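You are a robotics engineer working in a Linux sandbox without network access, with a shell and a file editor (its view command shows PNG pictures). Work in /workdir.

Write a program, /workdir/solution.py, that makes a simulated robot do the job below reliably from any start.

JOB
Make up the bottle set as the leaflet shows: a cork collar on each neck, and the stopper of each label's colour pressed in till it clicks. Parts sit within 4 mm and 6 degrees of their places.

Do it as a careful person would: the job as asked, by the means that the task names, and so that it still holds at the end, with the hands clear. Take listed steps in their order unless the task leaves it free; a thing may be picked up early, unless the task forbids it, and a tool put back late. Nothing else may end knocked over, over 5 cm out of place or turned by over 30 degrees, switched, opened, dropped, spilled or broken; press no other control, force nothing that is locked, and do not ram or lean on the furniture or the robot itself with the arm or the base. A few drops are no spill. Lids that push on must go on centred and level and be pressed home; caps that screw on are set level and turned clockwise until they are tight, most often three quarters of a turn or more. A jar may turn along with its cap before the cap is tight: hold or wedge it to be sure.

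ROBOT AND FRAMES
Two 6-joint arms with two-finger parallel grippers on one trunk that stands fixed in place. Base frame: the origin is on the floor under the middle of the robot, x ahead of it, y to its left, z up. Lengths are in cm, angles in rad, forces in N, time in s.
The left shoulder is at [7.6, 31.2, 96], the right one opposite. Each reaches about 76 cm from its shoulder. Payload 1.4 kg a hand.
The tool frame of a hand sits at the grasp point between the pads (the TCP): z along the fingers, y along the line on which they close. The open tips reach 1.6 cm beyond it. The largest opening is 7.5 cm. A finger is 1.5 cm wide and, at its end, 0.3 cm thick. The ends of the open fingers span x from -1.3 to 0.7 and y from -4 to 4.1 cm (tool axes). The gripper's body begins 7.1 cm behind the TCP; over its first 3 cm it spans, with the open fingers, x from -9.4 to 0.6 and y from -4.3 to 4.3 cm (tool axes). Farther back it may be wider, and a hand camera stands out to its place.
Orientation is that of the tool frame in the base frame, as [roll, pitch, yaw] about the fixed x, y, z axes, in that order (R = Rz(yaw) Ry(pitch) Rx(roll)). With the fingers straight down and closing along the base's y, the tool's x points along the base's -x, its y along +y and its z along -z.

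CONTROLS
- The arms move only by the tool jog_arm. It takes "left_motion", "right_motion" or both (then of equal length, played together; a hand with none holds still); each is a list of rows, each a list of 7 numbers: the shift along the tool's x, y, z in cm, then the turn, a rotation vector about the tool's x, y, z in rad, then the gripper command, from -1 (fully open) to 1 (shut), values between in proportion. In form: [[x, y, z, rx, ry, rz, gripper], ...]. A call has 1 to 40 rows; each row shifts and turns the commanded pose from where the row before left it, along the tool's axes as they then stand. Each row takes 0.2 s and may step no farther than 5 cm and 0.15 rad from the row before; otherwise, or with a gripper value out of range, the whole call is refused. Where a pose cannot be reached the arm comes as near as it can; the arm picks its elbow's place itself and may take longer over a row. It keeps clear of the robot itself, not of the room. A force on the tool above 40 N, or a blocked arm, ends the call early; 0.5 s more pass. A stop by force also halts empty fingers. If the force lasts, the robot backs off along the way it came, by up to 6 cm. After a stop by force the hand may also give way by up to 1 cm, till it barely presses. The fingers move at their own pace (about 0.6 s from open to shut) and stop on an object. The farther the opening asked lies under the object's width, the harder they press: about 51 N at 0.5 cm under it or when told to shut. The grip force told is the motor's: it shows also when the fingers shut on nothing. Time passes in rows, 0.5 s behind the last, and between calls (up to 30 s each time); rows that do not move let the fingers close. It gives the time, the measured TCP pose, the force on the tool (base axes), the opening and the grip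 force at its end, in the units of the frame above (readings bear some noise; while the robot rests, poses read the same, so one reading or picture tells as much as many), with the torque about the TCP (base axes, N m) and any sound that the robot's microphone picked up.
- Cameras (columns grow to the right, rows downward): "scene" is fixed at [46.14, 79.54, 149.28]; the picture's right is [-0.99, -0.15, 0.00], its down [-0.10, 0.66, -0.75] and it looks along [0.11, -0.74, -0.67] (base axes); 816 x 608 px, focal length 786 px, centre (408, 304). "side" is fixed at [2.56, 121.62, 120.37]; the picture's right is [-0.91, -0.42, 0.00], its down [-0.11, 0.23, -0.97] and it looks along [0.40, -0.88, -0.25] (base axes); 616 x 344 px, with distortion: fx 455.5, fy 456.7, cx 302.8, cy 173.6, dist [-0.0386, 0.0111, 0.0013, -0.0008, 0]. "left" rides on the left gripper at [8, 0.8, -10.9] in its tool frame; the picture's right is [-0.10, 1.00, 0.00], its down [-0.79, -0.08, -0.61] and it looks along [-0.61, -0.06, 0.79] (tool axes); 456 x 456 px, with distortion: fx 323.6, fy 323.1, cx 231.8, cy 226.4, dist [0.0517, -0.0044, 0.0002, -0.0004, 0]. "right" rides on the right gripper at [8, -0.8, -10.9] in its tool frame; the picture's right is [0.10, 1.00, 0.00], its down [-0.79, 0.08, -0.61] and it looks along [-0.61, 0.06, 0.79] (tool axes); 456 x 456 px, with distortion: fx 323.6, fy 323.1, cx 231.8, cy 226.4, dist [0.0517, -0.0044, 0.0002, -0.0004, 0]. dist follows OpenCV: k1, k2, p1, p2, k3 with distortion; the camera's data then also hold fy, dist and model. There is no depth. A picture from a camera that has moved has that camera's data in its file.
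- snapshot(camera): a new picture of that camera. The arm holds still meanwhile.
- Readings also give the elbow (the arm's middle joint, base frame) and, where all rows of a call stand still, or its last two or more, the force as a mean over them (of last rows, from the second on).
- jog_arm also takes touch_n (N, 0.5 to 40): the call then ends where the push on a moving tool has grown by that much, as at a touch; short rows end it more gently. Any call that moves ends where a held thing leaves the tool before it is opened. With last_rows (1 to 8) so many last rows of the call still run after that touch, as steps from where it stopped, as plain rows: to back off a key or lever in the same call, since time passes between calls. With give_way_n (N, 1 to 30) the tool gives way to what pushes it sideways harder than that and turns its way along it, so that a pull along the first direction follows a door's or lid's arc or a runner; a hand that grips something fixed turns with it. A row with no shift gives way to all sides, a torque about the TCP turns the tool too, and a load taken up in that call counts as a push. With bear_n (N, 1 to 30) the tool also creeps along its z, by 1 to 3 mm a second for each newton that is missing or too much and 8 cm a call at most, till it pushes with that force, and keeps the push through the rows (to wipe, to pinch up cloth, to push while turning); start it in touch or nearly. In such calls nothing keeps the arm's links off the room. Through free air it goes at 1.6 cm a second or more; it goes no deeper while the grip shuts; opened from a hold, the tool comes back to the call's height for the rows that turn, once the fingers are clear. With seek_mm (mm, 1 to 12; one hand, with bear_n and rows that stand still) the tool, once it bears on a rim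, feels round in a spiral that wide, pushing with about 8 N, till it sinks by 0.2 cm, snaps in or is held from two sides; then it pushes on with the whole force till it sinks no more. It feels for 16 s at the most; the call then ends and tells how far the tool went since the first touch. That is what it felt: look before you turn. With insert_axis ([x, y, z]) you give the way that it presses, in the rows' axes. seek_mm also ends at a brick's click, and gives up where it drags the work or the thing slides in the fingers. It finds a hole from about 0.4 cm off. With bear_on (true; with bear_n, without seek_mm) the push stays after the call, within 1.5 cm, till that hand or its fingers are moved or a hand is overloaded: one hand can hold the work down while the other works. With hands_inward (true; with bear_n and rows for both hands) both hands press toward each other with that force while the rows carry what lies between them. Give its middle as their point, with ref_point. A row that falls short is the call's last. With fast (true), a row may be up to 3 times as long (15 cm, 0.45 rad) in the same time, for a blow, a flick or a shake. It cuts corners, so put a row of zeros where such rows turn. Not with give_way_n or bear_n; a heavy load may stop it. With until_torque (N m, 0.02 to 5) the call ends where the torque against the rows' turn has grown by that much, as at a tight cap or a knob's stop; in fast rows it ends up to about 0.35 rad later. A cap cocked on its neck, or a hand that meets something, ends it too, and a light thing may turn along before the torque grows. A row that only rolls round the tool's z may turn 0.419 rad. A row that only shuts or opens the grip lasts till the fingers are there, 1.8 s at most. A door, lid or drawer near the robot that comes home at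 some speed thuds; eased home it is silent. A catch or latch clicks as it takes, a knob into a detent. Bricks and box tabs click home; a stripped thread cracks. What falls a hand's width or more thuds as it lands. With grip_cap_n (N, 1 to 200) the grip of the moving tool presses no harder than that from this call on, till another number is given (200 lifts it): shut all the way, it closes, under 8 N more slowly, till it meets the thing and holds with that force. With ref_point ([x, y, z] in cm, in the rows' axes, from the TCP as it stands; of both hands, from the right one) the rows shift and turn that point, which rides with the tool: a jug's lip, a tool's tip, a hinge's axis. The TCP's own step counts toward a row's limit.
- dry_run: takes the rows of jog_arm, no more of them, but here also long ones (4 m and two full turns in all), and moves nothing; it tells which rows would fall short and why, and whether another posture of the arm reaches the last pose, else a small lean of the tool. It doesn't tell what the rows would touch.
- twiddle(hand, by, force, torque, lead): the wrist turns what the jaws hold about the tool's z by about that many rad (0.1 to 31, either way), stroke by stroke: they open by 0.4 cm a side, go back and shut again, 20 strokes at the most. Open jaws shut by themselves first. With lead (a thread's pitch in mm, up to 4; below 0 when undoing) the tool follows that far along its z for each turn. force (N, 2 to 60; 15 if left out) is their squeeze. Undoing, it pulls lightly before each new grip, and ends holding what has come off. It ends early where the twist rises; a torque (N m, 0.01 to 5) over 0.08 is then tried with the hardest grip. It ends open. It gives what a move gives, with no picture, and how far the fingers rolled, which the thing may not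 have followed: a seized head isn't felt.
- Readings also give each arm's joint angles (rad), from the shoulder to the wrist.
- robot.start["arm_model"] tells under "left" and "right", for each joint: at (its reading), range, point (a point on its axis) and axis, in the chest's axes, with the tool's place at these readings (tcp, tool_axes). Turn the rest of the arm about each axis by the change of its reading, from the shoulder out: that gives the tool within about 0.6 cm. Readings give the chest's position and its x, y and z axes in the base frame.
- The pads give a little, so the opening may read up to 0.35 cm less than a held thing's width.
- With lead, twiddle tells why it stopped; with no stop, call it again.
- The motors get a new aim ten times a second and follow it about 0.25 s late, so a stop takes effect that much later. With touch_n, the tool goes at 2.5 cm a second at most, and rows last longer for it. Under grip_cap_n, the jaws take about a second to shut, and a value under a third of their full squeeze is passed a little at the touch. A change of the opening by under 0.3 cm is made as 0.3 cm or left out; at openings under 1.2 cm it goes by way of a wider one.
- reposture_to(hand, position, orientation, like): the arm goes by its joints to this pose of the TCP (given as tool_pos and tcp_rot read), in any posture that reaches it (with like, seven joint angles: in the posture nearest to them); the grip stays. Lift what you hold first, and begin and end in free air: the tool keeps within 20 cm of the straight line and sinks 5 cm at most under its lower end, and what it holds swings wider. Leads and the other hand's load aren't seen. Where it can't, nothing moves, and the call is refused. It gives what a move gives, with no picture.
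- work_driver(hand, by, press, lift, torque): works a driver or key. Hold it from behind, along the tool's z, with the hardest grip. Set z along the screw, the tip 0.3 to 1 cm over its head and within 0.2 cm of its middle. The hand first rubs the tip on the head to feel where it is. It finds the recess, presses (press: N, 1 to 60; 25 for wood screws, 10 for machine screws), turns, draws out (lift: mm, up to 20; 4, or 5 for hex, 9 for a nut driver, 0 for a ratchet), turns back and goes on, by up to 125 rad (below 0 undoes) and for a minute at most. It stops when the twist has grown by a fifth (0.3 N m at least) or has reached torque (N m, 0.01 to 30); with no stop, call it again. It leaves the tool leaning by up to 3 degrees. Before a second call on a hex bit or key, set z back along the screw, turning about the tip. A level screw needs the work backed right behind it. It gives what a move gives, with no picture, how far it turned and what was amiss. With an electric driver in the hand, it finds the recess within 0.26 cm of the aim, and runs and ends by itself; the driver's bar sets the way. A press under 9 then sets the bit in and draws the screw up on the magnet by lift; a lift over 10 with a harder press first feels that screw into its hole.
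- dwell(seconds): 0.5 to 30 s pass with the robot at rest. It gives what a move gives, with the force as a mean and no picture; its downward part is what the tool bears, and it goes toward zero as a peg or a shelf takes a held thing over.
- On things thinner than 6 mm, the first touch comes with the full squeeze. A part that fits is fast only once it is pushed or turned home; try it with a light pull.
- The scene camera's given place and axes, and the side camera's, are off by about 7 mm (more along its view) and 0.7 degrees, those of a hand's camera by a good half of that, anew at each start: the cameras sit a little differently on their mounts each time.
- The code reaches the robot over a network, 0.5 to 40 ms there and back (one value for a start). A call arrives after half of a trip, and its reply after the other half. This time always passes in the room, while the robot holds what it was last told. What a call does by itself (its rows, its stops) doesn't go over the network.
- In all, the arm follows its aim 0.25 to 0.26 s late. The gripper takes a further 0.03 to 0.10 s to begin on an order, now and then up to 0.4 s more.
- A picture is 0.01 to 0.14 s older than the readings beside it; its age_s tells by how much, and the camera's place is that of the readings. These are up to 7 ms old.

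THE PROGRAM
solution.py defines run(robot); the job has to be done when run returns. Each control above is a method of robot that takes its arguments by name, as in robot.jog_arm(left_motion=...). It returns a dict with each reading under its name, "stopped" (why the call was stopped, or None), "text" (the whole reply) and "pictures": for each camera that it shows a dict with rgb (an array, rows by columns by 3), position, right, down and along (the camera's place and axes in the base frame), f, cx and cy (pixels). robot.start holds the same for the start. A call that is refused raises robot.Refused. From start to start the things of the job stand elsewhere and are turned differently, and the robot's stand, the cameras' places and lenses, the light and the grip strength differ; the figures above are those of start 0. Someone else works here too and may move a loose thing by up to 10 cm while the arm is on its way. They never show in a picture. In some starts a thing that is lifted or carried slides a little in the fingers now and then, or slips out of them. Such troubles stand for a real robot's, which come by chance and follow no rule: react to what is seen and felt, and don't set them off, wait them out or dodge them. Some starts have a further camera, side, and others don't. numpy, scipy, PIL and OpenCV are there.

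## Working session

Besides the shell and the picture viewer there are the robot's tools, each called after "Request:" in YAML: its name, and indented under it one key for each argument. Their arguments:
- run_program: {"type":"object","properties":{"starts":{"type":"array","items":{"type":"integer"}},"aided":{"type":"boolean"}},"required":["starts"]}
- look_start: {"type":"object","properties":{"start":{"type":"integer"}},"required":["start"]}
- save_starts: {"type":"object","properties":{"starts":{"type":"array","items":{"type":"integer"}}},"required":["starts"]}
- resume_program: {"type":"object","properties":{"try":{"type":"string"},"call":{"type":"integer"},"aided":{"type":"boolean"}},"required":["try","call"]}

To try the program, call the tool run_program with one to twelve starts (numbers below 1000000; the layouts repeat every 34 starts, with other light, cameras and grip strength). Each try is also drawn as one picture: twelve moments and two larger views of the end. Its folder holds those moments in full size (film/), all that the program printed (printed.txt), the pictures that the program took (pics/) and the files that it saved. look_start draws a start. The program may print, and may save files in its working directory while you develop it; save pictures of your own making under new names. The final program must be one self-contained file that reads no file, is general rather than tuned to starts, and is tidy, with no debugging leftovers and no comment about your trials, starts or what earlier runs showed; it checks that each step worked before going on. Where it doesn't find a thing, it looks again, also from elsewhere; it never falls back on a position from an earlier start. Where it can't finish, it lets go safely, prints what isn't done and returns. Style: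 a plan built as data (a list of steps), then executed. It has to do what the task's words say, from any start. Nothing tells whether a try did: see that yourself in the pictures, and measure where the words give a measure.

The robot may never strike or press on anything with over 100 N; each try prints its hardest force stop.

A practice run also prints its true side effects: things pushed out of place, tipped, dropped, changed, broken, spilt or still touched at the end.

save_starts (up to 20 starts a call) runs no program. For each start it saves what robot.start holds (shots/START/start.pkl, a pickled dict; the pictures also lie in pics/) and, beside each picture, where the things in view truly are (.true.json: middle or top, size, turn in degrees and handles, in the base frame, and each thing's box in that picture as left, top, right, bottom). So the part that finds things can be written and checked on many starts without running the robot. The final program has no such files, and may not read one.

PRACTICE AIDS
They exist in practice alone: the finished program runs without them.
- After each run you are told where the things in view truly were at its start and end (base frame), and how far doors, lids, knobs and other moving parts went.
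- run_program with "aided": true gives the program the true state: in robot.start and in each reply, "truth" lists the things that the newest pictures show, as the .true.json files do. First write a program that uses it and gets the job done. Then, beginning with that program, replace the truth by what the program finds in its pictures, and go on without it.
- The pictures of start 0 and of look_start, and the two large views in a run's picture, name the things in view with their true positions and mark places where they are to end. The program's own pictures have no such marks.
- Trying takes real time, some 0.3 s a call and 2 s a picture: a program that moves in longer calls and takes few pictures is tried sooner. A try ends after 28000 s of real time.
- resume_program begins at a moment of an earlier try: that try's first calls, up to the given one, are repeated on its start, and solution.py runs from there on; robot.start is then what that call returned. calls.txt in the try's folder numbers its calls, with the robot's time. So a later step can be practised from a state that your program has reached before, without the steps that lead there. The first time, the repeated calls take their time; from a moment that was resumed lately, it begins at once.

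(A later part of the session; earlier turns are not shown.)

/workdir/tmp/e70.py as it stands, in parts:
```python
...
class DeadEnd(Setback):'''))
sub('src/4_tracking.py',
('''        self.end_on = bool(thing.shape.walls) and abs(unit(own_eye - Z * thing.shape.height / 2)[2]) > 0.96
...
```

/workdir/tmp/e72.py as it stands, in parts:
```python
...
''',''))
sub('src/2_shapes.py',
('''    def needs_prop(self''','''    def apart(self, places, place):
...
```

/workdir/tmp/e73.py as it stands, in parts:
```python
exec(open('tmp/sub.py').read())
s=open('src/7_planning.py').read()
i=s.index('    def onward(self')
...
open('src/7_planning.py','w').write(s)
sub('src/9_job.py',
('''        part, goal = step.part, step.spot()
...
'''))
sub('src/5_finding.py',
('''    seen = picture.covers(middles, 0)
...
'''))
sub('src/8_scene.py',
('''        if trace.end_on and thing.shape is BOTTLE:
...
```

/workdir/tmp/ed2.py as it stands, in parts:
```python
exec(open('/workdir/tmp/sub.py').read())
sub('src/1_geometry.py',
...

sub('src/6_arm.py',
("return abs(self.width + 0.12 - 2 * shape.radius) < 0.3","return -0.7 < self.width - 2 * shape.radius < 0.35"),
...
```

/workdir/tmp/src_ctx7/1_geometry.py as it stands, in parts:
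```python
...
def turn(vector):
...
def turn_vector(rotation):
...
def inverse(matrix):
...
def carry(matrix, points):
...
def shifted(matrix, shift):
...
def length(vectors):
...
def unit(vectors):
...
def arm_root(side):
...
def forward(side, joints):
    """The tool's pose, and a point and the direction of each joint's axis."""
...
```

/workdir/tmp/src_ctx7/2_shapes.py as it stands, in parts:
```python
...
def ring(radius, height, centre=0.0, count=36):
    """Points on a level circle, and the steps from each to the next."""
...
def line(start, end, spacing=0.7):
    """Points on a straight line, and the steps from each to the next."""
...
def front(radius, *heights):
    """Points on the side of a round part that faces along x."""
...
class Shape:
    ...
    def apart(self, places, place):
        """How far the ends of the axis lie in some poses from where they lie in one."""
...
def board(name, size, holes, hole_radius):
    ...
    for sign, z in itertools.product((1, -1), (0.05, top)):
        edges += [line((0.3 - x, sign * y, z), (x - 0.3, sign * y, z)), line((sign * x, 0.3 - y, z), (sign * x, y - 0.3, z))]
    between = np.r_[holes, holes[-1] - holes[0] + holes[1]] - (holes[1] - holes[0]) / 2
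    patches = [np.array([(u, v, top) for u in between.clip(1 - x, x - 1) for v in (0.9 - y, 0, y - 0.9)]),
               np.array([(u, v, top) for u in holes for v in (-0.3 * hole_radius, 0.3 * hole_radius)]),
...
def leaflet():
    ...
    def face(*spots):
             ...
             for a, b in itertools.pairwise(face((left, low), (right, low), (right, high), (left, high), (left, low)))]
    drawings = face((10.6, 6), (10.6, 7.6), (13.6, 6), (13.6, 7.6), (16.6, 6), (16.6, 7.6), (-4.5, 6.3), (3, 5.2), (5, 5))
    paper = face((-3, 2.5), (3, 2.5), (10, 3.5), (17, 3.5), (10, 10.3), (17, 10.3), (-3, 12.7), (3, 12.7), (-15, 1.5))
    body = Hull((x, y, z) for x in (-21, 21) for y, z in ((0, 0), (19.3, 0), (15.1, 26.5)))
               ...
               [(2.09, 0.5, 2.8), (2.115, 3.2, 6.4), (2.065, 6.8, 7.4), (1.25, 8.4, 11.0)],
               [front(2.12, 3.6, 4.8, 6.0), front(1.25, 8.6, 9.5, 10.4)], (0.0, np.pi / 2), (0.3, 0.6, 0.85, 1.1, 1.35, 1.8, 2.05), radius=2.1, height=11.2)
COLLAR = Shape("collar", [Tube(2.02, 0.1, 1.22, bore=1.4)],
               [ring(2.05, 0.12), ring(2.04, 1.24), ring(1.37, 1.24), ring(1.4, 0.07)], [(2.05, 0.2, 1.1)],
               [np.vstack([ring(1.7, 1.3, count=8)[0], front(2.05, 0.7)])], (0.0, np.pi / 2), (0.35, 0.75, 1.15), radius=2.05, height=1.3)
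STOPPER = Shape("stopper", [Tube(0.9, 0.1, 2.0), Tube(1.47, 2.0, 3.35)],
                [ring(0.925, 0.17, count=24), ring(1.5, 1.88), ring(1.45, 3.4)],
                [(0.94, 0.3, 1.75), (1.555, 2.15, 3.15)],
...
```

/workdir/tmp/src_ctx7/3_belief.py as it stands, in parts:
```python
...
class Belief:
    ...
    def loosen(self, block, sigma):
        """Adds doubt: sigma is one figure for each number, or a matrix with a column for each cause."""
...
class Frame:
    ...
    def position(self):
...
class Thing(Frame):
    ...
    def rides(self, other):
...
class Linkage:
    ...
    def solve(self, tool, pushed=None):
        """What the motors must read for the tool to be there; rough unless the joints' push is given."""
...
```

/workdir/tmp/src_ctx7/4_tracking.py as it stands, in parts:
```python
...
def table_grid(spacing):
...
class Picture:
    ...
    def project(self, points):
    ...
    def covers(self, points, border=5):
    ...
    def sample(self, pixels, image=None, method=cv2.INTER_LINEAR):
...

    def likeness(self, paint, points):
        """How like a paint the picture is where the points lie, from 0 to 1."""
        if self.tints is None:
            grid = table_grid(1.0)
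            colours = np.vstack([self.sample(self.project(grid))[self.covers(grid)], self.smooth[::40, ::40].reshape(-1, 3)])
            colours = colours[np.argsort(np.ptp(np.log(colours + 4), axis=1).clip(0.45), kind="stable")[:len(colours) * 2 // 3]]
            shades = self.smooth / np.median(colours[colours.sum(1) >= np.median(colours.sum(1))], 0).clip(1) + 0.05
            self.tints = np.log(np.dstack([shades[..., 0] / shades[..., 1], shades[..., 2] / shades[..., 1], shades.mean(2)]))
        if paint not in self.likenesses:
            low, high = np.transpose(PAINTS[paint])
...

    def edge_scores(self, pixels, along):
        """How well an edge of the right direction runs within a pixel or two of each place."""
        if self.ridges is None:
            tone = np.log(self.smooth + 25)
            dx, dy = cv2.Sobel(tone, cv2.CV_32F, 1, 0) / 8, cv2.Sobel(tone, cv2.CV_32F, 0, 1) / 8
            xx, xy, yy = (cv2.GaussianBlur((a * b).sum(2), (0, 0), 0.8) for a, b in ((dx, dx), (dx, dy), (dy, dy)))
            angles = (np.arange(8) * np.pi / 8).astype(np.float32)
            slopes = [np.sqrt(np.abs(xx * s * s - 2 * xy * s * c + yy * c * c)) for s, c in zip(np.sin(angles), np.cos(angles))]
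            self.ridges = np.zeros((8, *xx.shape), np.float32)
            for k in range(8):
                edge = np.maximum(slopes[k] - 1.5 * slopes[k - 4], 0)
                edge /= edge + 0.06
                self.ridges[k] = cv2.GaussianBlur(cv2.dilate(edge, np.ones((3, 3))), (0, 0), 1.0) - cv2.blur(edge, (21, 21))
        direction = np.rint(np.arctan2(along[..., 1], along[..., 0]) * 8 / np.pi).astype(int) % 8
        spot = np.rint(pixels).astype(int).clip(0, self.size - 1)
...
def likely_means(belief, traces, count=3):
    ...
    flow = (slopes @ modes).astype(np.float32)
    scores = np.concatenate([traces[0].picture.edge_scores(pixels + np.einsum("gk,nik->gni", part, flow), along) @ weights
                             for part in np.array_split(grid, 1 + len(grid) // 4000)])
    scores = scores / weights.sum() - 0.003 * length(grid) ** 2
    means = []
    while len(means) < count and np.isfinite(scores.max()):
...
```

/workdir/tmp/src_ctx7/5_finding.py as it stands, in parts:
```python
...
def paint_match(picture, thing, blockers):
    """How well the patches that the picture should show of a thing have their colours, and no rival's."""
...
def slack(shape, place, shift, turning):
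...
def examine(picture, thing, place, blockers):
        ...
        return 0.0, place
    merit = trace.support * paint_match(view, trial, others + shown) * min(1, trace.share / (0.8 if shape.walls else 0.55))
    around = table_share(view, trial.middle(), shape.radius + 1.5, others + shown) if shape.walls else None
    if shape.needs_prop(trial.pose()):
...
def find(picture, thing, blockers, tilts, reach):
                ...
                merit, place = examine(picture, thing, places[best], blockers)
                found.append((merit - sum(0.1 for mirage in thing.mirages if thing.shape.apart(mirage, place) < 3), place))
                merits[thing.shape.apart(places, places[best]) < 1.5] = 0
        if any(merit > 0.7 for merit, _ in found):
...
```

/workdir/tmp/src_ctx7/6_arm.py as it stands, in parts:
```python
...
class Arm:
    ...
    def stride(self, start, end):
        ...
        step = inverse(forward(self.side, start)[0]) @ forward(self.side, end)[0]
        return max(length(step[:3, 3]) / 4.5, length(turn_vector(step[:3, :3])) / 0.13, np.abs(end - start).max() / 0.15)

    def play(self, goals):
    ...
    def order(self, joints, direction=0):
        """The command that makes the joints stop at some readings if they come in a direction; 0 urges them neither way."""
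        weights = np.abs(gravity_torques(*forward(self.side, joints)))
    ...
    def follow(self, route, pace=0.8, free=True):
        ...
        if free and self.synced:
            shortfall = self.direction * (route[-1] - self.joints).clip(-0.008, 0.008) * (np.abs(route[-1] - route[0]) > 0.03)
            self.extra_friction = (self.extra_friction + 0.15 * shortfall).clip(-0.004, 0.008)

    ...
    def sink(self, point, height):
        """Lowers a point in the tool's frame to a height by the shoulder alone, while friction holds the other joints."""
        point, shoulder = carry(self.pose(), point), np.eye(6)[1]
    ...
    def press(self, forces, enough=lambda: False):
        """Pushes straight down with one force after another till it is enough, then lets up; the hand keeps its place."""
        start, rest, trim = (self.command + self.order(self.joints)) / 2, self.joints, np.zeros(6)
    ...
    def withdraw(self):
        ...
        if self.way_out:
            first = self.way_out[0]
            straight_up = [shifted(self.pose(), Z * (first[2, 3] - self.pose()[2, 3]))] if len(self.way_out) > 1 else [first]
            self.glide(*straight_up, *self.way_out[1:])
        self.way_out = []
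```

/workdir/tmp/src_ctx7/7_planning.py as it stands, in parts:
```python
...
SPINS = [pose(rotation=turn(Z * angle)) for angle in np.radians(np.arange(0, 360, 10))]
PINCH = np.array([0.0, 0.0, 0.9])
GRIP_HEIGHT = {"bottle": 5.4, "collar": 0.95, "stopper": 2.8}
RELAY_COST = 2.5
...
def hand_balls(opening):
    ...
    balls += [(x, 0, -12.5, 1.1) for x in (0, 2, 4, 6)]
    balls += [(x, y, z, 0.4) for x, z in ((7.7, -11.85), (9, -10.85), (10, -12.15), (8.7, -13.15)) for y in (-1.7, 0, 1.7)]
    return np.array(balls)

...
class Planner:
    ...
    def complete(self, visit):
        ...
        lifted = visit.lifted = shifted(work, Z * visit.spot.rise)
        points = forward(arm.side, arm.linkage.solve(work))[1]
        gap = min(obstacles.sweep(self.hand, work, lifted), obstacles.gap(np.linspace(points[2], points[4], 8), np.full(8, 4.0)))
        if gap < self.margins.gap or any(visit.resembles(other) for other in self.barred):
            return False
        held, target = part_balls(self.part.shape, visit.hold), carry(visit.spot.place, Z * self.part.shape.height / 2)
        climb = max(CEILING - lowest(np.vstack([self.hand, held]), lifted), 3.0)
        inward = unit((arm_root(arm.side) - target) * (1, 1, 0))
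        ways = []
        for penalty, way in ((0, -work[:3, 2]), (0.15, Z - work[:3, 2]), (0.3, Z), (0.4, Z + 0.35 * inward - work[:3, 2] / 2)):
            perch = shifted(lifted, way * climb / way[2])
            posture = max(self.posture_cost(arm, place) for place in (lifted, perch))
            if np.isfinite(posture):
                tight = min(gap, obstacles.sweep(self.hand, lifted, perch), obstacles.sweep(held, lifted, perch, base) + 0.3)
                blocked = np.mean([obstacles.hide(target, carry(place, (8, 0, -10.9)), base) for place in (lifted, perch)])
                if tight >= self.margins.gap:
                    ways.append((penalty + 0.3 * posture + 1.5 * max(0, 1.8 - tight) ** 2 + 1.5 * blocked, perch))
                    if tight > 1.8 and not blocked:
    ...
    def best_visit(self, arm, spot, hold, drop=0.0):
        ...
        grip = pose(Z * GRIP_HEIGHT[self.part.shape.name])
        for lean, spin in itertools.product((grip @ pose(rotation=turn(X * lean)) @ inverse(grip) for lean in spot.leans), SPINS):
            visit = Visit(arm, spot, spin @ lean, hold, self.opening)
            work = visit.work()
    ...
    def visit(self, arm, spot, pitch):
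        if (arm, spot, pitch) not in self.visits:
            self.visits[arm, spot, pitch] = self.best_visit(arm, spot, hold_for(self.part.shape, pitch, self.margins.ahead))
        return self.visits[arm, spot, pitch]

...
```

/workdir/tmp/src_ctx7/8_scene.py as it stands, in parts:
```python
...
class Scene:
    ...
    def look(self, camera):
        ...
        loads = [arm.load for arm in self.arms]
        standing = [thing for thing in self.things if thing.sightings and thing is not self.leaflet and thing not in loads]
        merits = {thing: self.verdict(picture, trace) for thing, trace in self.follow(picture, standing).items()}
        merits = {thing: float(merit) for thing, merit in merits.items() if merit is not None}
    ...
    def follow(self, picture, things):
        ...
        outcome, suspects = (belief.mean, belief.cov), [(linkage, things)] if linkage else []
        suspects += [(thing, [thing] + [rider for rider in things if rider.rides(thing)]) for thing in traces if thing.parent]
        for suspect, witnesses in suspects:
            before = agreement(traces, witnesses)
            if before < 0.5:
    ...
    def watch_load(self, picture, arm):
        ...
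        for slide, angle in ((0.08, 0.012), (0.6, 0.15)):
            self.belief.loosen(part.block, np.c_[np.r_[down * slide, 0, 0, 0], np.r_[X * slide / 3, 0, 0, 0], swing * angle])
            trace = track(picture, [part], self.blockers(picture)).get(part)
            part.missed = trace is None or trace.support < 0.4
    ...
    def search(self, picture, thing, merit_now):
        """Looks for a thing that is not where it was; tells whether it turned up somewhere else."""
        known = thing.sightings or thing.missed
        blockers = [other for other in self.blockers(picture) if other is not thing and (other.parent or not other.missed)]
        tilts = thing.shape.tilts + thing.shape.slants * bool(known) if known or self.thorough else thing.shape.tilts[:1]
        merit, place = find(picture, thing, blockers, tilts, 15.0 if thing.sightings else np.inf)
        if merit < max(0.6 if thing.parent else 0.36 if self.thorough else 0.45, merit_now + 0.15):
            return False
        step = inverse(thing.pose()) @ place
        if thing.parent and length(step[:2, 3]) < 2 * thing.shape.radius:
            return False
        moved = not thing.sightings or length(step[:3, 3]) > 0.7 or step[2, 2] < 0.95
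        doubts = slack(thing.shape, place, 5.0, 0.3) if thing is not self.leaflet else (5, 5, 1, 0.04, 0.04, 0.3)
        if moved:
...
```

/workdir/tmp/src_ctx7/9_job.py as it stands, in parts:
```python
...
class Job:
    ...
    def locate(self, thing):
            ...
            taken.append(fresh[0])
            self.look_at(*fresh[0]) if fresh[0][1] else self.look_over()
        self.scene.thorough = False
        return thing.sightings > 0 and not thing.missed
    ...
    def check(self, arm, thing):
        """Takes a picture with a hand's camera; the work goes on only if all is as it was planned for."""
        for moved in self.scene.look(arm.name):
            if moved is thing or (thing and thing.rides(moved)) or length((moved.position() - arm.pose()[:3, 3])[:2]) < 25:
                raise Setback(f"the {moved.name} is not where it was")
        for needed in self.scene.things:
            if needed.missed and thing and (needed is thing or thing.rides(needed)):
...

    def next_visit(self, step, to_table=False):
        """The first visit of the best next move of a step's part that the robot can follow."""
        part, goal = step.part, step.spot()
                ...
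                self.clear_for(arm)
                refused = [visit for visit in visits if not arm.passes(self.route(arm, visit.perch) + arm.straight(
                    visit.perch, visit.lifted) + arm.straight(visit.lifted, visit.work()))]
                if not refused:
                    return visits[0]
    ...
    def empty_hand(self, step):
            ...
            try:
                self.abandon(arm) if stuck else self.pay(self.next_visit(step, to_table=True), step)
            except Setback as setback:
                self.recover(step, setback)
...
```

```bash
cd /workdir; cat > tmp/e_tidy.py <<'EOF'
exec(open('/workdir/tmp/sub.py').read())
sub('src/2_shapes.py',
("""        edges += [line((0.3 - x, sign * y, z), (x - 0.3, sign * y, z)), line((sign * x, 0.3 - y, z), (sign * x, y - 0.3, z))]
""","""        edges += [line((0.3 - x, sign * y, z), (x - 0.3, sign * y, z)),
                  line((sign * x, 0.3 - y, z), (sign * x, y - 0.3, z))]
"""),
("""    drawings = face((10.6, 6), (10.6, 7.6), (13.6, 6), (13.6, 7.6), (16.6, 6), (16.6, 7.6), (-4.5, 6.3), (3, 5.2), (5, 5))
""","""    drawings = face(*itertools.product((10.6, 13.6, 16.6), (6, 7.6)), (-4.5, 6.3), (3, 5.2), (5, 5))
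"""),
("""               [front(2.12, 3.6, 4.8, 6.0), front(1.25, 8.6, 9.5, 10.4)], (0.0, np.pi / 2), (0.3, 0.6, 0.85, 1.1, 1.35, 1.8, 2.05), radius=2.1, height=11.2)
""","""               [front(2.12, 3.6, 4.8, 6.0), front(1.25, 8.6, 9.5, 10.4)],
               (0.0, np.pi / 2), (0.3, 0.6, 0.85, 1.1, 1.35, 1.8, 2.05), radius=2.1, height=11.2)
"""),
("""               [np.vstack([ring(1.7, 1.3, count=8)[0], front(2.05, 0.7)])], (0.0, np.pi / 2), (0.35, 0.75, 1.15), radius=2.05, height=1.3)
""","""               [np.vstack([ring(1.7, 1.3, count=8)[0], front(2.05, 0.7)])],
               (0.0, np.pi / 2), (0.35, 0.75, 1.15), radius=2.05, height=1.3)
"""))
sub('src/4_tracking.py',
("""    def likeness(self, paint, points):
        \"\"\"How like a paint the picture is where the points lie, from 0 to 1.\"\"\"
        if self.tints is None:
            grid = table_grid(1.0)
            colours = np.vstack([self.sample(self.project(grid))[self.covers(grid)], self.smooth[::40, ::40].reshape(-1, 3)])
            colours = colours[np.argsort(np.ptp(np.log(colours + 4), axis=1).clip(0.45), kind="stable")[:len(colours) * 2 // 3]]
            shades = self.smooth / np.median(colours[colours.sum(1) >= np.median(colours.sum(1))], 0).clip(1) + 0.05
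            self.tints = np.log(np.dstack([shades[..., 0] / shades[..., 1], shades[..., 2] / shades[..., 1], shades.mean(2)]))
""","""    def table_colour(self):
        \"\"\"The colour of the lit table, from the greyer and brighter spots of the picture.\"\"\"
        grid = table_grid(1.0)
        spots = np.vstack([self.sample(self.project(grid))[self.covers(grid)], self.smooth[::40, ::40].reshape(-1, 3)])
        saturation = np.ptp(np.log(spots + 4), axis=1).clip(0.45)
        greys = spots[np.argsort(saturation, kind="stable")[:len(spots) * 2 // 3]]
        return np.median(greys[greys.sum(1) >= np.median(greys.sum(1))], 0).clip(1)

    def likeness(self, paint, points):
        \"\"\"How like a paint the picture is where the points lie, from 0 to 1.\"\"\"
        if self.tints is None:
            red, green, blue = np.moveaxis(self.smooth / self.table_colour() + 0.05, 2, 0)
            self.tints = np.log(np.dstack([red / green, blue / green, (red + green + blue) / 3]))
"""),
("""    def edge_scores(self, pixels, along):
        \"\"\"How well an edge of the right direction runs within a pixel or two of each place.\"\"\"
        if self.ridges is None:
            tone = np.log(self.smooth + 25)
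            dx, dy = cv2.Sobel(tone, cv2.CV_32F, 1, 0) / 8, cv2.Sobel(tone, cv2.CV_32F, 0, 1) / 8
            xx, xy, yy = (cv2.GaussianBlur((a * b).sum(2), (0, 0), 0.8) for a, b in ((dx, dx), (dx, dy), (dy, dy)))
            angles = (np.arange(8) * np.pi / 8).astype(np.float32)
            slopes = [np.sqrt(np.abs(xx * s * s - 2 * xy * s * c + yy * c * c)) for s, c in zip(np.sin(angles), np.cos(angles))]
            self.ridges = np.zeros((8, *xx.shape), np.float32)
            for k in range(8):
                edge = np.maximum(slopes[k] - 1.5 * slopes[k - 4], 0)
                edge /= edge + 0.06
                self.ridges[k] = cv2.GaussianBlur(cv2.dilate(edge, np.ones((3, 3))), (0, 0), 1.0) - cv2.blur(edge, (21, 21))
""","""    def edge_maps(self):
        \"\"\"For each of eight directions, how much more of an edge runs near each pixel than in its surroundings.\"\"\"
        tone = np.log(self.smooth + 25)
        dx, dy = cv2.Sobel(tone, cv2.CV_32F, 1, 0) / 8, cv2.Sobel(tone, cv2.CV_32F, 0, 1) / 8
        xx, xy, yy = (cv2.GaussianBlur((a * b).sum(2), (0, 0), 0.8) for a, b in ((dx, dx), (dx, dy), (dy, dy)))
        angles = (np.arange(8) * np.pi / 8).astype(np.float32)
        slopes = [np.sqrt(np.abs(xx * sine * sine - 2 * xy * sine * cosine + yy * cosine * cosine))
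                  for sine, cosine in zip(np.sin(angles), np.cos(angles))]
        maps = np.zeros((8, *xx.shape), np.float32)
        for k in range(8):
            edge = np.maximum(slopes[k] - 1.5 * slopes[k - 4], 0)
            edge /= edge + 0.06
            maps[k] = cv2.GaussianBlur(cv2.dilate(edge, np.ones((3, 3))), (0, 0), 1.0) - cv2.blur(edge, (21, 21))
        return maps

    def edge_scores(self, pixels, along):
        \"\"\"How well an edge of the right direction runs within a pixel or two of each place.\"\"\"
        if self.ridges is None:
            self.ridges = self.edge_maps()
"""),
("""    scores = np.concatenate([traces[0].picture.edge_scores(pixels + np.einsum("gk,nik->gni", part, flow), along) @ weights
                             for part in np.array_split(grid, 1 + len(grid) // 4000)])
    scores = scores / weights.sum() - 0.003 * length(grid) ** 2
""","""    outlines = (pixels + np.einsum("gk,nik->gni", part, flow) for part in np.array_split(grid, 1 + len(grid) // 4000))
    scores = np.concatenate([traces[0].picture.edge_scores(outline, along) @ weights for outline in outlines])
    scores = scores / weights.sum() - 0.003 * length(grid) ** 2
"""))
sub('src/5_finding.py',
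("""    merit = trace.support * paint_match(view, trial, others + shown) * min(1, trace.share / (0.8 if shape.walls else 0.55))
""","""    in_view = min(1, trace.share / (0.8 if shape.walls else 0.55))
    merit = trace.support * paint_match(view, trial, others + shown) * in_view
"""),
("""                found.append((merit - sum(0.1 for mirage in thing.mirages if thing.shape.apart(mirage, place) < 3), place))
""","""                mistrust = sum(0.1 for mirage in thing.mirages if thing.shape.apart(mirage, place) < 3)
                found.append((merit - mistrust, place))
"""))
sub('src/6_arm.py',
("""        return max(length(step[:3, 3]) / 4.5, length(turn_vector(step[:3, :3])) / 0.13, np.abs(end - start).max() / 0.15)
""","""        shift, twist = length(step[:3, 3]), length(turn_vector(step[:3, :3]))
        return max(shift / 4.5, twist / 0.13, np.abs(end - start).max() / 0.15)
"""),
("""The command that makes the joints stop at some readings if they come in a direction; 0 urges them neither way.""",
 """The command that stops the joints at some readings if they come in a direction; 0 urges neither way."""),
("""            shortfall = self.direction * (route[-1] - self.joints).clip(-0.008, 0.008) * (np.abs(route[-1] - route[0]) > 0.03)
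""","""            travelled = np.abs(route[-1] - route[0]) > 0.03
            shortfall = self.direction * (route[-1] - self.joints).clip(-0.008, 0.008) * travelled
"""),
("""Lowers a point in the tool's frame to a height by the shoulder alone, while friction holds the other joints.""",
 """Lowers a point in the tool's frame to a height by the shoulder alone; friction holds the other joints."""),
("""Pushes straight down with one force after another till it is enough, then lets up; the hand keeps its place.""",
 """Pushes straight down, harder and harder till it is enough, then lets up; the hand keeps its place."""),
("""            first = self.way_out[0]
            straight_up = [shifted(self.pose(), Z * (first[2, 3] - self.pose()[2, 3]))] if len(self.way_out) > 1 else [first]
            self.glide(*straight_up, *self.way_out[1:])
""","""            first, *rest = self.way_out
            straight_up = shifted(self.pose(), Z * (first[2, 3] - self.pose()[2, 3]))
            self.glide(straight_up if rest else first, *rest)
"""))
sub('src/7_planning.py',
("""    balls += [(x, y, z, 0.4) for x, z in ((7.7, -11.85), (9, -10.85), (10, -12.15), (8.7, -13.15)) for y in (-1.7, 0, 1.7)]
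""","""    camera = ((7.7, -11.85), (9, -10.85), (10, -12.15), (8.7, -13.15))
    balls += [(x, y, z, 0.4) for x, z in camera for y in (-1.7, 0, 1.7)]
"""),
("""        points = forward(arm.side, arm.linkage.solve(work))[1]
        gap = min(obstacles.sweep(self.hand, work, lifted), obstacles.gap(np.linspace(points[2], points[4], 8), np.full(8, 4.0)))
""","""        points = forward(arm.side, arm.linkage.solve(work))[1]
        forearm = np.linspace(points[2], points[4], 8)
        gap = min(obstacles.sweep(self.hand, work, lifted), obstacles.gap(forearm, np.full(8, 4.0)))
"""),
("""        held, target = part_balls(self.part.shape, visit.hold), carry(visit.spot.place, Z * self.part.shape.height / 2)
""","""        held, target = part_balls(self.part.shape, visit.hold), carry(visit.spot.place, Z * self.part.shape.height / 2)
"""),
("""        inward = unit((arm_root(arm.side) - target) * (1, 1, 0))
        ways = []
        for penalty, way in ((0, -work[:3, 2]), (0.15, Z - work[:3, 2]), (0.3, Z), (0.4, Z + 0.35 * inward - work[:3, 2] / 2)):
""","""        back, inward = -work[:3, 2], unit((arm_root(arm.side) - target) * (1, 1, 0))
        ways = []
        for penalty, way in ((0, back), (0.15, Z + back), (0.3, Z), (0.4, Z + 0.35 * inward + back / 2)):
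"""),
("""                tight = min(gap, obstacles.sweep(self.hand, lifted, perch), obstacles.sweep(held, lifted, perch, base) + 0.3)
                blocked = np.mean([obstacles.hide(target, carry(place, (8, 0, -10.9)), base) for place in (lifted, perch)])
""","""                tight = min(gap, obstacles.sweep(self.hand, lifted, perch),
                            obstacles.sweep(held, lifted, perch, base) + 0.3)
                blocked = np.mean([obstacles.hide(target, carry(place, EYE), base) for place in (lifted, perch)])
"""),
("""PINCH = np.array([0.0, 0.0, 0.9])
""","""PINCH, EYE = np.array([0.0, 0.0, 0.9]), np.array([8.0, 0.0, -10.9])  # in the tool's frame
"""),
("""        for lean, spin in itertools.product((grip @ pose(rotation=turn(X * lean)) @ inverse(grip) for lean in spot.leans), SPINS):
""","""        leans = [grip @ pose(rotation=turn(X * lean)) @ inverse(grip) for lean in spot.leans]
        for lean, spin in itertools.product(leans, SPINS):
"""),
("""            self.visits[arm, spot, pitch] = self.best_visit(arm, spot, hold_for(self.part.shape, pitch, self.margins.ahead))
""","""            hold = hold_for(self.part.shape, pitch, self.margins.ahead)
            self.visits[arm, spot, pitch] = self.best_visit(arm, spot, hold)
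"""))
sub('src/8_scene.py',
("""        standing = [thing for thing in self.things if thing.sightings and thing is not self.leaflet and thing not in loads]
""","""        standing = [thing for thing in self.things if thing.sightings and thing not in (self.leaflet, *loads)]
"""),
("""        suspects += [(thing, [thing] + [rider for rider in things if rider.rides(thing)]) for thing in traces if thing.parent]
""","""        suspects += [(thing, [thing] + [rider for rider in things if rider.rides(thing)])
                     for thing in traces if thing.parent]
"""),
("""            self.belief.loosen(part.block, np.c_[np.r_[down * slide, 0, 0, 0], np.r_[X * slide / 3, 0, 0, 0], swing * angle])
""","""            causes = np.c_[np.r_[down * slide, 0, 0, 0], np.r_[X * slide / 3, 0, 0, 0], swing * angle]
            self.belief.loosen(part.block, causes)
"""),
("""        blockers = [other for other in self.blockers(picture) if other is not thing and (other.parent or not other.missed)]
        tilts = thing.shape.tilts + thing.shape.slants * bool(known) if known or self.thorough else thing.shape.tilts[:1]
        merit, place = find(picture, thing, blockers, tilts, 15.0 if thing.sightings else np.inf)
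""","""        blockers = [other for other in self.blockers(picture)
                    if other is not thing and (other.parent or not other.missed)]
        tilts = shape.tilts + shape.slants if known else shape.tilts if self.thorough else shape.tilts[:1]
        merit, place = find(picture, thing, blockers, tilts, 15.0 if thing.sightings else np.inf)
"""),
("""        known = thing.sightings or thing.missed
""","""        shape, known = thing.shape, thing.sightings or thing.missed
"""),
("""length(step[:2, 3]) < 2 * thing.shape.radius:""","""length(step[:2, 3]) < 2 * shape.radius:"""),
("""doubts = slack(thing.shape, place, 5.0, 0.3)""","""doubts = slack(shape, place, 5.0, 0.3)"""))
sub('src/9_job.py',
("""        for moved in self.scene.look(arm.name):
            if moved is thing or (thing and thing.rides(moved)) or length((moved.position() - arm.pose()[:3, 3])[:2]) < 25:
""","""        for moved in self.scene.look(arm.name):
            nearby = length((moved.position() - arm.pose()[:3, 3])[:2]) < 25
            if nearby or moved is thing or (thing and thing.rides(moved)):
"""),
("""                refused = [visit for visit in visits if not arm.passes(self.route(arm, visit.perch) + arm.straight(
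                    visit.perch, visit.lifted) + arm.straight(visit.lifted, visit.work()))]
""","""                refused = [visit for visit in visits if not arm.passes(self.way_to_work(visit))]
"""),
("""    def next_visit(self, step, to_table=False):
""","""    def way_to_work(self, visit):
        arm = visit.arm
        return (self.route(arm, visit.perch) + arm.straight(visit.perch, visit.lifted)
                + arm.straight(visit.lifted, visit.work()))

    def next_visit(self, step, to_table=False):
"""),
("""            self.look_at(*fresh[0]) if fresh[0][1] else self.look_over()
""","""            target, arm, swing = fresh[0]
            if arm:
                self.look_at(target, arm, swing)
            else:
                self.look_over()
"""),
("""                self.abandon(arm) if stuck else self.pay(self.next_visit(step, to_table=True), step)
""","""                if stuck:
                    self.abandon(arm)
                else:
                    self.pay(self.next_visit(step, to_table=True), step)
"""))
EOF
python3 tmp/e_tidy.py; ./build.sh exp/dev.py; awk 'length>120 {print FILENAME":"FNR": "length}' src/*.py; cat tmp/t15.py; cat tmp/t4.py | head -60
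```

```text
2133 solution.py
exec(open('/workdir/tmp/core.py').read())
from multiprocessing import Pool
log=[]
for cls in (Thing,Linkage):
    def wrap(f):
        def g(self): log.append(getattr(self,'name','arm')); f(self)
        return g
    cls.doubt=wrap(cls.doubt)
_f=Scene.follow
def follow(self,pic,things):
    c=self.belief.cov.diagonal().copy()
    r=_f(self,pic,things); self.tr=r; self.acc=bool(log) and (self.belief.cov.diagonal()>c*1.3+1e-7).any(); return r
Scene.follow=follow
_w=Scene.watch_load
def wl(self,pic,arm):
    p=arm.load.local()[:3,3]; _w(self,pic,arm); self.held=(short(self,arm.load),Trace(pic,arm.load,self.blockers(pic)).measure(2),length(p-arm.load.local()[:3,3]),arm.load.missed)
Scene.watch_load=wl
def one(a):
    run,n=a; log.clear()
    scene,name,d=load_state(run,n); scene.held=None
    new=scene.look(name)
    return run,n,list(log),scene.acc,[(short(scene,t),round(float(tr.support),2),round(tr.share,2),t.missed,bool(t.parent)) for t,tr in scene.tr.items()],scene.held,[short(scene,t) for t in new]
if __name__=='__main__':
    jobs=[(f.split('/')[3],int(f[-7:-4])) for f in sorted(glob.glob('/workdir/runs/%s*/s0*.pkl'%sys.argv[1]))]
    jobs=[j for j in jobs if j[1]>6]
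    with Pool(2) as p: res=p.map(one,jobs,8)
    pickle.dump(res,open('/workdir/tmp/t15.pkl','wb'))
    print(len(res),'doubted',sum(bool(r[2]) for r in res))
    for r in res:
        if r[3] or any(t[3] for t in r[4]) or r[6] or (r[5] and (r[5][1]<0.5 or r[5][2]>0.25)): print(r[0][4:],r[1],r[2],'ACC' if r[3] else '',[t[:4] for t in r[4] if t[3] or (t[1]<.5 and t[2]>.3)],r[5] and (r[5][0],*np.round(r[5][1:],2).tolist()),r[6])
    for k in ('C','whiteS','redS','clearB','greenB'):
        print(k,np.percentile([t[1] for r in res for t in r[4] if t[0].startswith(k) and t[2]>.5],[1,10,50]),np.percentile([r[5][1] for r in res if r[5] and r[5][0].startswith(k)],[0,10,50]))
from core import *
class Fake:
    def __init__(s,i): s.start=pickle.load(open(f'/workdir/shots/{i}/start.pkl','rb'))
def world(i):
    J=Job(Fake(i));S=J.scene;cs=list(S.collars)
    S.leaflet.attach(None,pose((max(t["centre"][0] for t in allt[i])+4,5,74),turn(-Z*np.pi/2)),np.zeros(6))
    for t in allt[i]:
        sh=shape_of(t['name']) or LEAFLET;P=true_pose(t)@pose((0,-9.65*(sh is LEAFLET),0))
        th=cs.pop() if sh is COLLAR else [x for x in S.things if x.shape is sh and (not sh.walls or x.name.split()[0]==t['name'].split()[0])][0]
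        if t['tilt'] and sh.walls: P=sh.resting(sh.tilts[1],1.,P[:2,3])
        th.attach(None,P,np.zeros(6));th.sightings=2
    S.footprints=[t.position()[:2] for t in S.things if t.sightings];return J
if __name__=='__main__':
  for a in sys.argv[1:]:
    i,bent=(a+':0').split(':')[:2]; i=int(i)
    J=world(i);S=J.scene;out=[];t0=time.time()
    for arm in J.arms: J.belief.mean[arm.linkage.root.block.start:arm.linkage.terms[0].stop]+=float(bent)*np.array(Linkage.BENT_WRIST)
    for st in make_plan(S):
        if not st.base and not st.due(): continue
        o='' if st.base else 'F:'
        for k in range(4):
            for tiers,(lv,play) in itertools.product(((0,1,2),),enumerate(MARGINS)):
                v=Planner(J.arms,S.obstacles(),st.part,play).next_visits(Spot(st.part.pose(),leans=play.leans),st.spot(),S.free_places(),tiers)
                if v: break
            if not v: o+='---';break
            o+='%s%+d%s'%(v[0].arm.name[0],round(np.degrees(np.arctan2(-v[0].hold[0,2],-v[0].hold[2,2]))),'*%d'%lv if lv else '')+('(%.0f)'%(v[0].cost+v[1].cost) if v[0].cost+v[1].cost>1.5 else '')
            if abs(v[0].work()[2,1])>.2: o+='L%.0f'%np.degrees(np.arcsin(v[0].work()[2,1]))
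            if v[1].spot.base: st.part.attach(st.base,pose(st.seat),np.zeros(6));break
            st.part.attach(None,v[1].spot.place,np.zeros(6));o+='>%d,%d'%tuple(v[1].spot.place[:2,3])
            if not st.base: break
        out.append(o)
    print(a,' '.join(out),'%.0fs'%(time.time()-t0),flush=True)
```

Request:
run_program:
  starts: [27,46,56,47,48,49,50,60]
  aided: true

```text
start 27: the program ran to its end; ended at 638 s after 450 calls; force stops 0; side effects: none; picture: runs/024_start27/film.png
truly, at the start (base frame, cm): bottle stand middle [57.1, -0.5, 75.5], turned -90.0 degrees; green trial bottle middle [65.7, 9.5, 79.6], turned 6.0 degrees; cork neck collar middle [42.1, -17.3, 74.6], turned 83.0 degrees; brown trial bottle middle [47.1, 9.5, 79.6], turned 99.0 degrees; cork neck collar middle [70.7, -49.4, 74.6], turned 140.0 degrees; blue trial bottle middle [45.3, 21.9, 79.6], turned -63.0 degrees; cork neck collar middle [44.0, -10.3, 74.6], turned -15.0 degrees; clear trial bottle middle [57.6, 32.0, 79.6], turned -65.0 degrees; cork neck collar middle [44.2, -37.3, 74.6], turned 16.0 degrees; red trial stopper middle [45.5, 2.4, 75.7], turned -164.0 degrees; black trial stopper middle [55.1, -37.3, 75.7], turned 83.0 degrees; white trial stopper middle [50.5, -46.8, 75.7], turned -152.0 degrees; yellow trial stopper middle [72.2, -3.2, 75.7], turned -1.0 degrees; stopper holder middle [55.0, -28.5, 75.2], turned -90.0 degrees
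truly, at the end (base frame, cm): bottle stand middle [57.1, -0.5, 75.5], turned -90.0 degrees; green trial bottle middle [57.1, 10.8, 80.4], turned 16.0 degrees; cork neck collar middle [57.2, 3.2, 83.2], turned 102.0 degrees; brown trial bottle middle [57.1, 3.2, 80.4], turned 85.0 degrees; cork neck collar middle [57.2, -12.0, 83.2], turned -171.0 degrees; blue trial bottle middle [57.2, -4.4, 80.4], turned -82.0 degrees; cork neck collar middle [57.2, 10.7, 83.2], turned 46.0 degrees; clear trial bottle middle [57.1, -11.9, 80.4], turned -107.0 degrees; cork neck collar middle [57.3, -4.3, 83.2], turned 46.0 degrees; red trial stopper middle [57.1, 10.8, 85.8], turned -155.0 degrees; black trial stopper middle [57.1, 3.2, 85.8], turned 126.0 degrees; white trial stopper middle [57.2, -4.4, 85.8], turned -103.0 degrees; yellow trial stopper middle [57.1, -11.9, 85.8], turned 29.0 degrees
end t=638 looks=96 cpu=85

start 46: the program ran to its end; ended at 726 s after 490 calls; force stops 0; side effects: none; picture: runs/024_start46/film.png
truly, at the start (base frame, cm): bottle stand middle [42.2, 12.0, 75.5], turned -11.0 degrees; green trial bottle middle [52.9, 28.1, 79.6], turned 78.0 degrees; cork neck collar middle [54.0, -29.1, 74.6], turned 11.0 degrees; brown trial bottle middle [29.2, 30.8, 79.6], turned 27.0 degrees; cork neck collar middle [30.1, -7.9, 74.6], turned 128.0 degrees; blue trial bottle middle [40.0, 50.6, 79.6], turned -120.0 degrees; cork neck collar middle [38.6, -41.4, 74.6], turned -124.0 degrees; clear trial bottle middle [59.4, 36.8, 79.6], turned 46.0 degrees; cork neck collar middle [44.9, -8.1, 74.6], turned -78.0 degrees; red trial stopper middle [33.9, -34.1, 75.7], turned 38.0 degrees; black trial stopper middle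 [47.1, -1.1, 75.7], turned 110.0 degrees; white trial stopper middle [54.2, -21.6, 75.7], turned 117.0 degrees; yellow trial stopper middle [42.7, -13.7, 75.4], turned 175.0 degrees; stopper holder middle [35.2, -19.3, 75.2], turned -85.0 degrees
truly, at the end (base frame, cm): bottle stand middle [42.2, 12.0, 75.5], turned -11.0 degrees; green trial bottle middle [31.0, 14.1, 80.4], turned 47.0 degrees; cork neck collar middle [46.0, 11.3, 83.2], turned 61.0 degrees; brown trial bottle middle [38.4, 12.7, 80.4], turned 5.0 degrees; cork neck collar middle [31.0, 14.1, 83.2], turned 158.0 degrees; blue trial bottle middle [45.9, 11.3, 80.4], turned -172.0 degrees; cork neck collar middle [53.4, 9.9, 83.2], turned -60.0 degrees; clear trial bottle middle [53.4, 9.8, 80.4], turned 16.0 degrees; cork neck collar middle [38.5, 12.6, 83.2], turned -28.0 degrees; red trial stopper middle [31.0, 14.1, 85.8], turned 126.0 degrees; black trial stopper middle [38.4, 12.7, 85.8], turned 120.0 degrees; white trial stopper middle [45.9, 11.3, 85.8], turned 156.0 degrees; yellow trial stopper middle [53.4, 9.8, 85.8], turned 101.0 degrees; stopper holder middle [35.2, -19.3, 75.2], turned -85.0 degrees
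419 the yellow stopper is not to be seen
447 the yellow stopper is not to be seen
end t=726 looks=96 cpu=132

start 56: the program ran to its end; ended at 647 s after 442 calls; force stops 0; side effects: none; picture: runs/024_start56/film.png
truly, at the start (base frame, cm): bottle stand middle [35.7, 9.8, 75.5], turned 18.0 degrees; green trial bottle middle [47.0, 26.3, 79.6], turned -12.0 degrees; cork neck collar middle [47.6, -9.8, 74.6], turned -50.0 degrees; brown trial bottle middle [44.5, 41.9, 79.6], turned 1.0 degrees; cork neck collar middle [39.4, -7.3, 74.6], turned 9.0 degrees; blue trial bottle middle [31.6, 27.5, 79.6], turned -148.0 degrees; cork neck collar middle [40.6, -26.7, 74.6], turned 9.0 degrees; clear trial bottle middle [35.8, 38.3, 79.6], turned 1.0 degrees; cork neck collar middle [28.7, -30.7, 74.6], turned 5.0 degrees; red trial stopper middle [35.1, -37.8, 75.7], turned -127.0 degrees; black trial stopper middle [49.3, -16.3, 75.4], turned -125.0 degrees; white trial stopper middle [28.7, -10.5, 75.7], turned 148.0 degrees; yellow trial stopper middle [47.7, -35.4, 75.7], turned -172.0 degrees; stopper holder middle [35.0, -18.5, 75.2], turned -90.0 degrees; leaflet middle [64.5, 10.5, 87.3], turned -91.0 degrees
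truly, at the end (base frame, cm): bottle stand middle [35.7, 9.8, 75.5], turned 18.0 degrees; green trial bottle middle [24.8, 6.2, 80.4], turned 6.0 degrees; cork neck collar middle [39.2, 11.1, 83.2], turned -27.0 degrees; brown trial bottle middle [32.0, 8.6, 80.4], turned -91.0 degrees; cork neck collar middle [46.4, 13.4, 83.2], turned 27.0 degrees; blue trial bottle middle [39.2, 11.0, 80.4], turned -129.0 degrees; cork neck collar middle [32.0, 8.6, 83.2], turned 67.0 degrees; clear trial bottle middle [46.5, 13.4, 80.4], turned -39.0 degrees; cork neck collar middle [24.8, 6.2, 83.2], turned 124.0 degrees; red trial stopper middle [24.8, 6.2, 85.8], turned -48.0 degrees; black trial stopper middle [32.0, 8.6, 85.8], turned -101.0 degrees; white trial stopper middle [39.2, 11.0, 85.8], turned 176.0 degrees; yellow trial stopper middle [46.5, 13.4, 85.8], turned -114.0 degrees; stopper holder middle [35.0, -18.5, 75.2], turned -90.0 degrees
end t=647 looks=92 cpu=116

start 47: the program ran to its end; ended at 556 s after 397 calls; force stops 0; side effects: none; picture: runs/024_start47/film.png
truly, at the start (base frame, cm): bottle stand middle [46.8, 1.9, 75.5], turned 2.0 degrees; green trial bottle middle [40.1, 39.4, 79.6], turned 102.0 degrees; cork neck collar middle [38.9, -27.6, 74.6], turned 175.0 degrees; brown trial bottle middle [38.5, 21.1, 79.6], turned -111.0 degrees; cork neck collar middle [31.6, -11.7, 74.6], turned -176.0 degrees; blue trial bottle middle [49.4, 25.3, 79.6], turned -70.0 degrees; cork neck collar middle [54.1, -40.5, 74.6], turned -22.0 degrees; clear trial bottle middle [47.5, 33.2, 79.6], turned -118.0 degrees; cork neck collar middle [63.6, -22.2, 74.6], turned -180.0 degrees; red trial stopper middle [30.3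, -6.2, 75.7], turned -86.0 degrees; black trial stopper middle [43.8, -33.7, 75.7], turned -164.0 degrees; white trial stopper middle [41.5, -45.0, 75.7], turned 101.0 degrees; yellow trial stopper middle [54.9, -11.0, 75.7], turned -161.0 degrees; stopper holder middle [45.0, -18.5, 75.2], turned -90.0 degrees
truly, at the end (base frame, cm): bottle stand middle [46.8, 1.9, 75.5], turned 2.0 degrees; green trial bottle middle [35.4, 1.4, 80.4], turned 71.0 degrees; cork neck collar middle [42.9, 1.9, 83.2], turned -149.0 degrees; brown trial bottle middle [42.9, 1.8, 80.4], turned -119.0 degrees; cork neck collar middle [58.4, 2.3, 83.2], turned -154.0 degrees; blue trial bottle middle [50.6, 2.0, 80.4], turned -98.0 degrees; cork neck collar middle [35.3, 1.3, 83.2], turned 40.0 degrees; clear trial bottle middle [58.3, 2.3, 80.4], turned -146.0 degrees; cork neck collar middle [50.7, 2.1, 83.2], turned -158.0 degrees; red trial stopper middle [35.4, 1.4, 85.8], turned -54.0 degrees; black trial stopper middle [42.9, 1.8, 85.8], turned -121.0 degrees; white trial stopper middle [50.6, 2.0, 85.8], turned 166.0 degrees; yellow trial stopper middle [58.3, 2.3, 85.8], turned -149.0 degrees; stopper holder middle [45.0, -18.5, 75.2], turned -90.0 degrees
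end t=556 looks=81 cpu=86

start 48: the program ran to its end; ended at 573 s after 402 calls; force stops 0; side effects: none; picture: runs/024_start48/film.png
truly, at the start (base frame, cm): bottle stand middle [39.9, 9.4, 75.5], turned 107.0 degrees; green trial bottle middle [24.8, 26.9, 79.6], turned -171.0 degrees; cork neck collar middle [56.7, 2.3, 74.6], turned 18.0 degrees; brown trial bottle middle [34.7, 48.9, 79.6], turned -174.0 degrees; cork neck collar middle [43.1, -36.6, 74.6], turned 139.0 degrees; blue trial bottle middle [55.4, 19.2, 79.6], turned 150.0 degrees; cork neck collar middle [27.3, -4.3, 74.6], turned -61.0 degrees; clear trial bottle middle [37.4, 42.0, 79.6], turned 136.0 degrees; cork neck collar middle [69.0, -14.4, 74.6], turned 78.0 degrees; red trial stopper middle [36.5, -35.4, 75.7], turned 82.0 degrees; black trial stopper middle [63.9, -24.4, 75.7], turned 50.0 degrees; white trial stopper middle [40.8, -23.0, 75.7], turned 0.0 degrees; yellow trial stopper middle [27.3, 4.0, 75.7], turned -55.0 degrees; stopper holder middle [40.0, -13.5, 75.2], turned -90.0 degrees
truly, at the end (base frame, cm): bottle stand middle [39.9, 9.4, 75.5], turned 107.0 degrees; green trial bottle middle [43.1, -1.5, 80.4], turned 175.0 degrees; cork neck collar middle [36.6, 20.3, 83.2], turned 44.0 degrees; brown trial bottle middle [41.0, 5.8, 80.4], turned 63.0 degrees; cork neck collar middle [43.2, -1.5, 83.2], turned -175.0 degrees; blue trial bottle middle [38.8, 13.0, 80.4], turned 106.0 degrees; cork neck collar middle [38.8, 13.1, 83.2], turned -14.0 degrees; clear trial bottle middle [36.5, 20.3, 80.4], turned 133.0 degrees; cork neck collar middle [41.1, 5.9, 83.2], turned 95.0 degrees; red trial stopper middle [43.1, -1.5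, 85.8], turned 129.0 degrees; black trial stopper middle [41.0, 5.8, 85.8], turned 97.0 degrees; white trial stopper middle [38.8, 13.0, 85.8], turned 37.0 degrees; yellow trial stopper middle [36.5, 20.3, 85.8], turned 1.0 degrees; stopper holder middle [40.0, -13.5, 75.2], turned -90.0 degrees
end t=573 looks=82 cpu=91

start 49: the program ran to its end; ended at 598 s after 442 calls; force stops 0; side effects: none; picture: runs/024_start49/film.png
truly, at the start (base frame, cm): bottle stand middle [43.6, 20.8, 75.5], turned 168.0 degrees; green trial bottle middle [43.7, 44.2, 79.6], turned 13.0 degrees; cork neck collar middle [40.1, -33.4, 74.6], turned -60.0 degrees; brown trial bottle middle [31.3, 38.8, 79.6], turned -36.0 degrees; cork neck collar middle [37.9, -22.3, 74.6], turned 101.0 degrees; blue trial bottle middle [62.8, 35.0, 79.6], turned -141.0 degrees; cork neck collar middle [52.3, -2.4, 74.6], turned 115.0 degrees; clear trial bottle middle [42.8, 53.3, 79.6], turned -82.0 degrees; cork neck collar middle [60.7, -28.0, 74.6], turned 38.0 degrees; red trial stopper middle [33.9, 1.5, 75.7], turned 18.0 degrees; black trial stopper middle [59.8, -35.0, 75.7], turned 113.0 degrees; white trial stopper middle [39.2, -5.2, 75.7], turned -72.0 degrees; yellow trial stopper middle [60.5, -11.4, 75.7], turned -84.0 degrees; stopper holder middle [40.0, -13.5, 75.2], turned -90.0 degrees; leaflet middle [74.7, 8.6, 87.3], turned -89.0 degrees
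truly, at the end (base frame, cm): bottle stand middle [43.6, 20.8, 75.5], turned 168.0 degrees; green trial bottle middle [54.7, 18.4, 80.4], turned -22.0 degrees; cork neck collar middle [54.7, 18.4, 83.2], turned 8.0 degrees; brown trial bottle middle [47.3, 20.1, 80.4], turned -78.0 degrees; cork neck collar middle [39.9, 21.6, 83.2], turned 149.0 degrees; blue trial bottle middle [39.8, 21.6, 80.4], turned -151.0 degrees; cork neck collar middle [32.5, 23.2, 83.2], turned 133.0 degrees; clear trial bottle middle [32.4, 23.2, 80.4], turned -124.0 degrees; cork neck collar middle [47.2, 20.1, 83.2], turned 97.0 degrees; red trial stopper middle [54.7, 18.4, 85.8], turned 46.0 degrees; black trial stopper middle [47.3, 20.1, 85.8], turned 171.0 degrees; white trial stopper middle [39.8, 21.6, 85.8], turned -44.0 degrees; yellow trial stopper middle [32.4, 23.2, 85.8], turned -36.0 degrees; stopper holder middle [40.0, -13.5, 75.2], turned -90.0 degrees
end t=598 looks=88 cpu=71

start 50: the program ran to its end; ended at 605 s after 423 calls; force stops 0; side effects: none; picture: runs/024_start50/film.png
truly, at the start (base frame, cm): bottle stand middle [42.0, 21.9, 75.5], turned -94.0 degrees; green trial bottle middle [53.0, 18.1, 79.6], turned 155.0 degrees; cork neck collar middle [30.3, 6.2, 74.6], turned -113.0 degrees; brown trial bottle middle [51.1, 33.6, 79.6], turned 22.0 degrees; cork neck collar middle [52.1, -14.8, 74.6], turned 171.0 degrees; blue trial bottle middle [38.4, 54.0, 79.6], turned 107.0 degrees; cork neck collar middle [54.9, -31.9, 74.6], turned -104.0 degrees; clear trial bottle middle [30.4, 22.0, 79.6], turned -111.0 degrees; cork neck collar middle [62.6, -22.1, 74.6], turned -106.0 degrees; red trial stopper middle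 [56.7, -1.6, 75.7], turned 18.0 degrees; black trial stopper middle [52.0, 5.2, 75.7], turned -26.0 degrees; white trial stopper middle [29.0, -14.4, 75.7], turned -118.0 degrees; yellow trial stopper middle [37.2, -16.2, 75.7], turned 139.0 degrees; stopper holder middle [40.0, -3.5, 75.2], turned -90.0 degrees
truly, at the end (base frame, cm): bottle stand middle [41.9, 21.9, 75.5], turned -94.0 degrees; green trial bottle middle [42.6, 33.2, 80.4], turned 171.0 degrees; cork neck collar middle [42.7, 33.2, 83.2], turned -57.0 degrees; brown trial bottle middle [42.1, 25.7, 80.4], turned 18.0 degrees; cork neck collar middle [42.2, 25.7, 83.2], turned -152.0 degrees; blue trial bottle middle [41.6, 18.1, 80.4], turned 60.0 degrees; cork neck collar middle [41.1, 10.5, 83.2], turned -48.0 degrees; clear trial bottle middle [41.1, 10.5, 80.4], turned -105.0 degrees; cork neck collar middle [41.7, 18.2, 83.2], turned -59.0 degrees; red trial stopper middle [42.6, 33.2, 85.8], turned 42.0 degrees; black trial stopper middle [42.1, 25.7, 85.8], turned -30.0 degrees; white trial stopper middle [41.6, 18.1, 85.8], turned -82.0 degrees; yellow trial stopper middle [41.1, 10.5, 85.8], turned 165.0 degrees
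107 the blue bottle slipped from the left hand
460 the white stopper is not to be seen
end t=605 looks=86 cpu=113

start 60: the program ran to its end; ended at 542 s after 386 calls; force stops 0; side effects: none; picture: runs/024_start60/film.png
truly, at the start (base frame, cm): bottle stand middle [43.0, 20.0, 75.5], turned -90.0 degrees; green trial bottle middle [32.9, 32.1, 79.6], turned 77.0 degrees; cork neck collar middle [33.0, -13.3, 74.6], turned -97.0 degrees; brown trial bottle middle [31.6, 21.7, 79.6], turned 8.0 degrees; cork neck collar middle [44.8, -11.4, 74.6], turned -53.0 degrees; blue trial bottle middle [59.6, 21.2, 79.6], turned 72.0 degrees; cork neck collar middle [33.0, 6.9, 74.6], turned 71.0 degrees; clear trial bottle middle [31.5, 42.4, 79.6], turned 107.0 degrees; cork neck collar middle [53.9, 5.8, 74.6], turned -60.0 degrees; red trial stopper middle [47.1, -23.5, 75.7], turned 92.0 degrees; black trial stopper middle [25.6, 13.9, 75.7], turned -67.0 degrees; white trial stopper middle [24.2, -12.0, 75.7], turned 38.0 degrees; yellow trial stopper middle [39.9, -19.8, 75.7], turned -49.0 degrees; stopper holder middle [40.0, -3.5, 75.2], turned -90.0 degrees; leaflet middle [74.4, 15.4, 87.3], turned -92.0 degrees
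truly, at the end (base frame, cm): bottle stand middle [43.0, 20.0, 75.5], turned -90.0 degrees; green trial bottle middle [43.0, 31.4, 80.4], turned 68.0 degrees; cork neck collar middle [42.8, 8.7, 83.2], turned -75.0 degrees; brown trial bottle middle [42.9, 23.9, 80.4], turned 28.0 degrees; cork neck collar middle [42.8, 16.2, 83.2], turned -23.0 degrees; blue trial bottle middle [42.9, 16.3, 80.4], turned 83.0 degrees; cork neck collar middle [43.0, 31.4, 83.2], turned 161.0 degrees; clear trial bottle middle [42.8, 8.6, 80.4], turned 47.0 degrees; cork neck collar middle [42.9, 23.9, 83.2], turned -79.0 degrees; red trial stopper middle [43.0, 31.4, 85.8], turned 152.0 degrees; black trial stopper middle [42.9, 23.9, 85.8], turned 13.0 degrees; white trial stopper middle [42.9, 16.3, 85.8], turned 38.0 degrees; yellow trial stopper middle [42.8, 8.6, 85.8], turned -20.0 degrees
end t=542 looks=82 cpu=93
```

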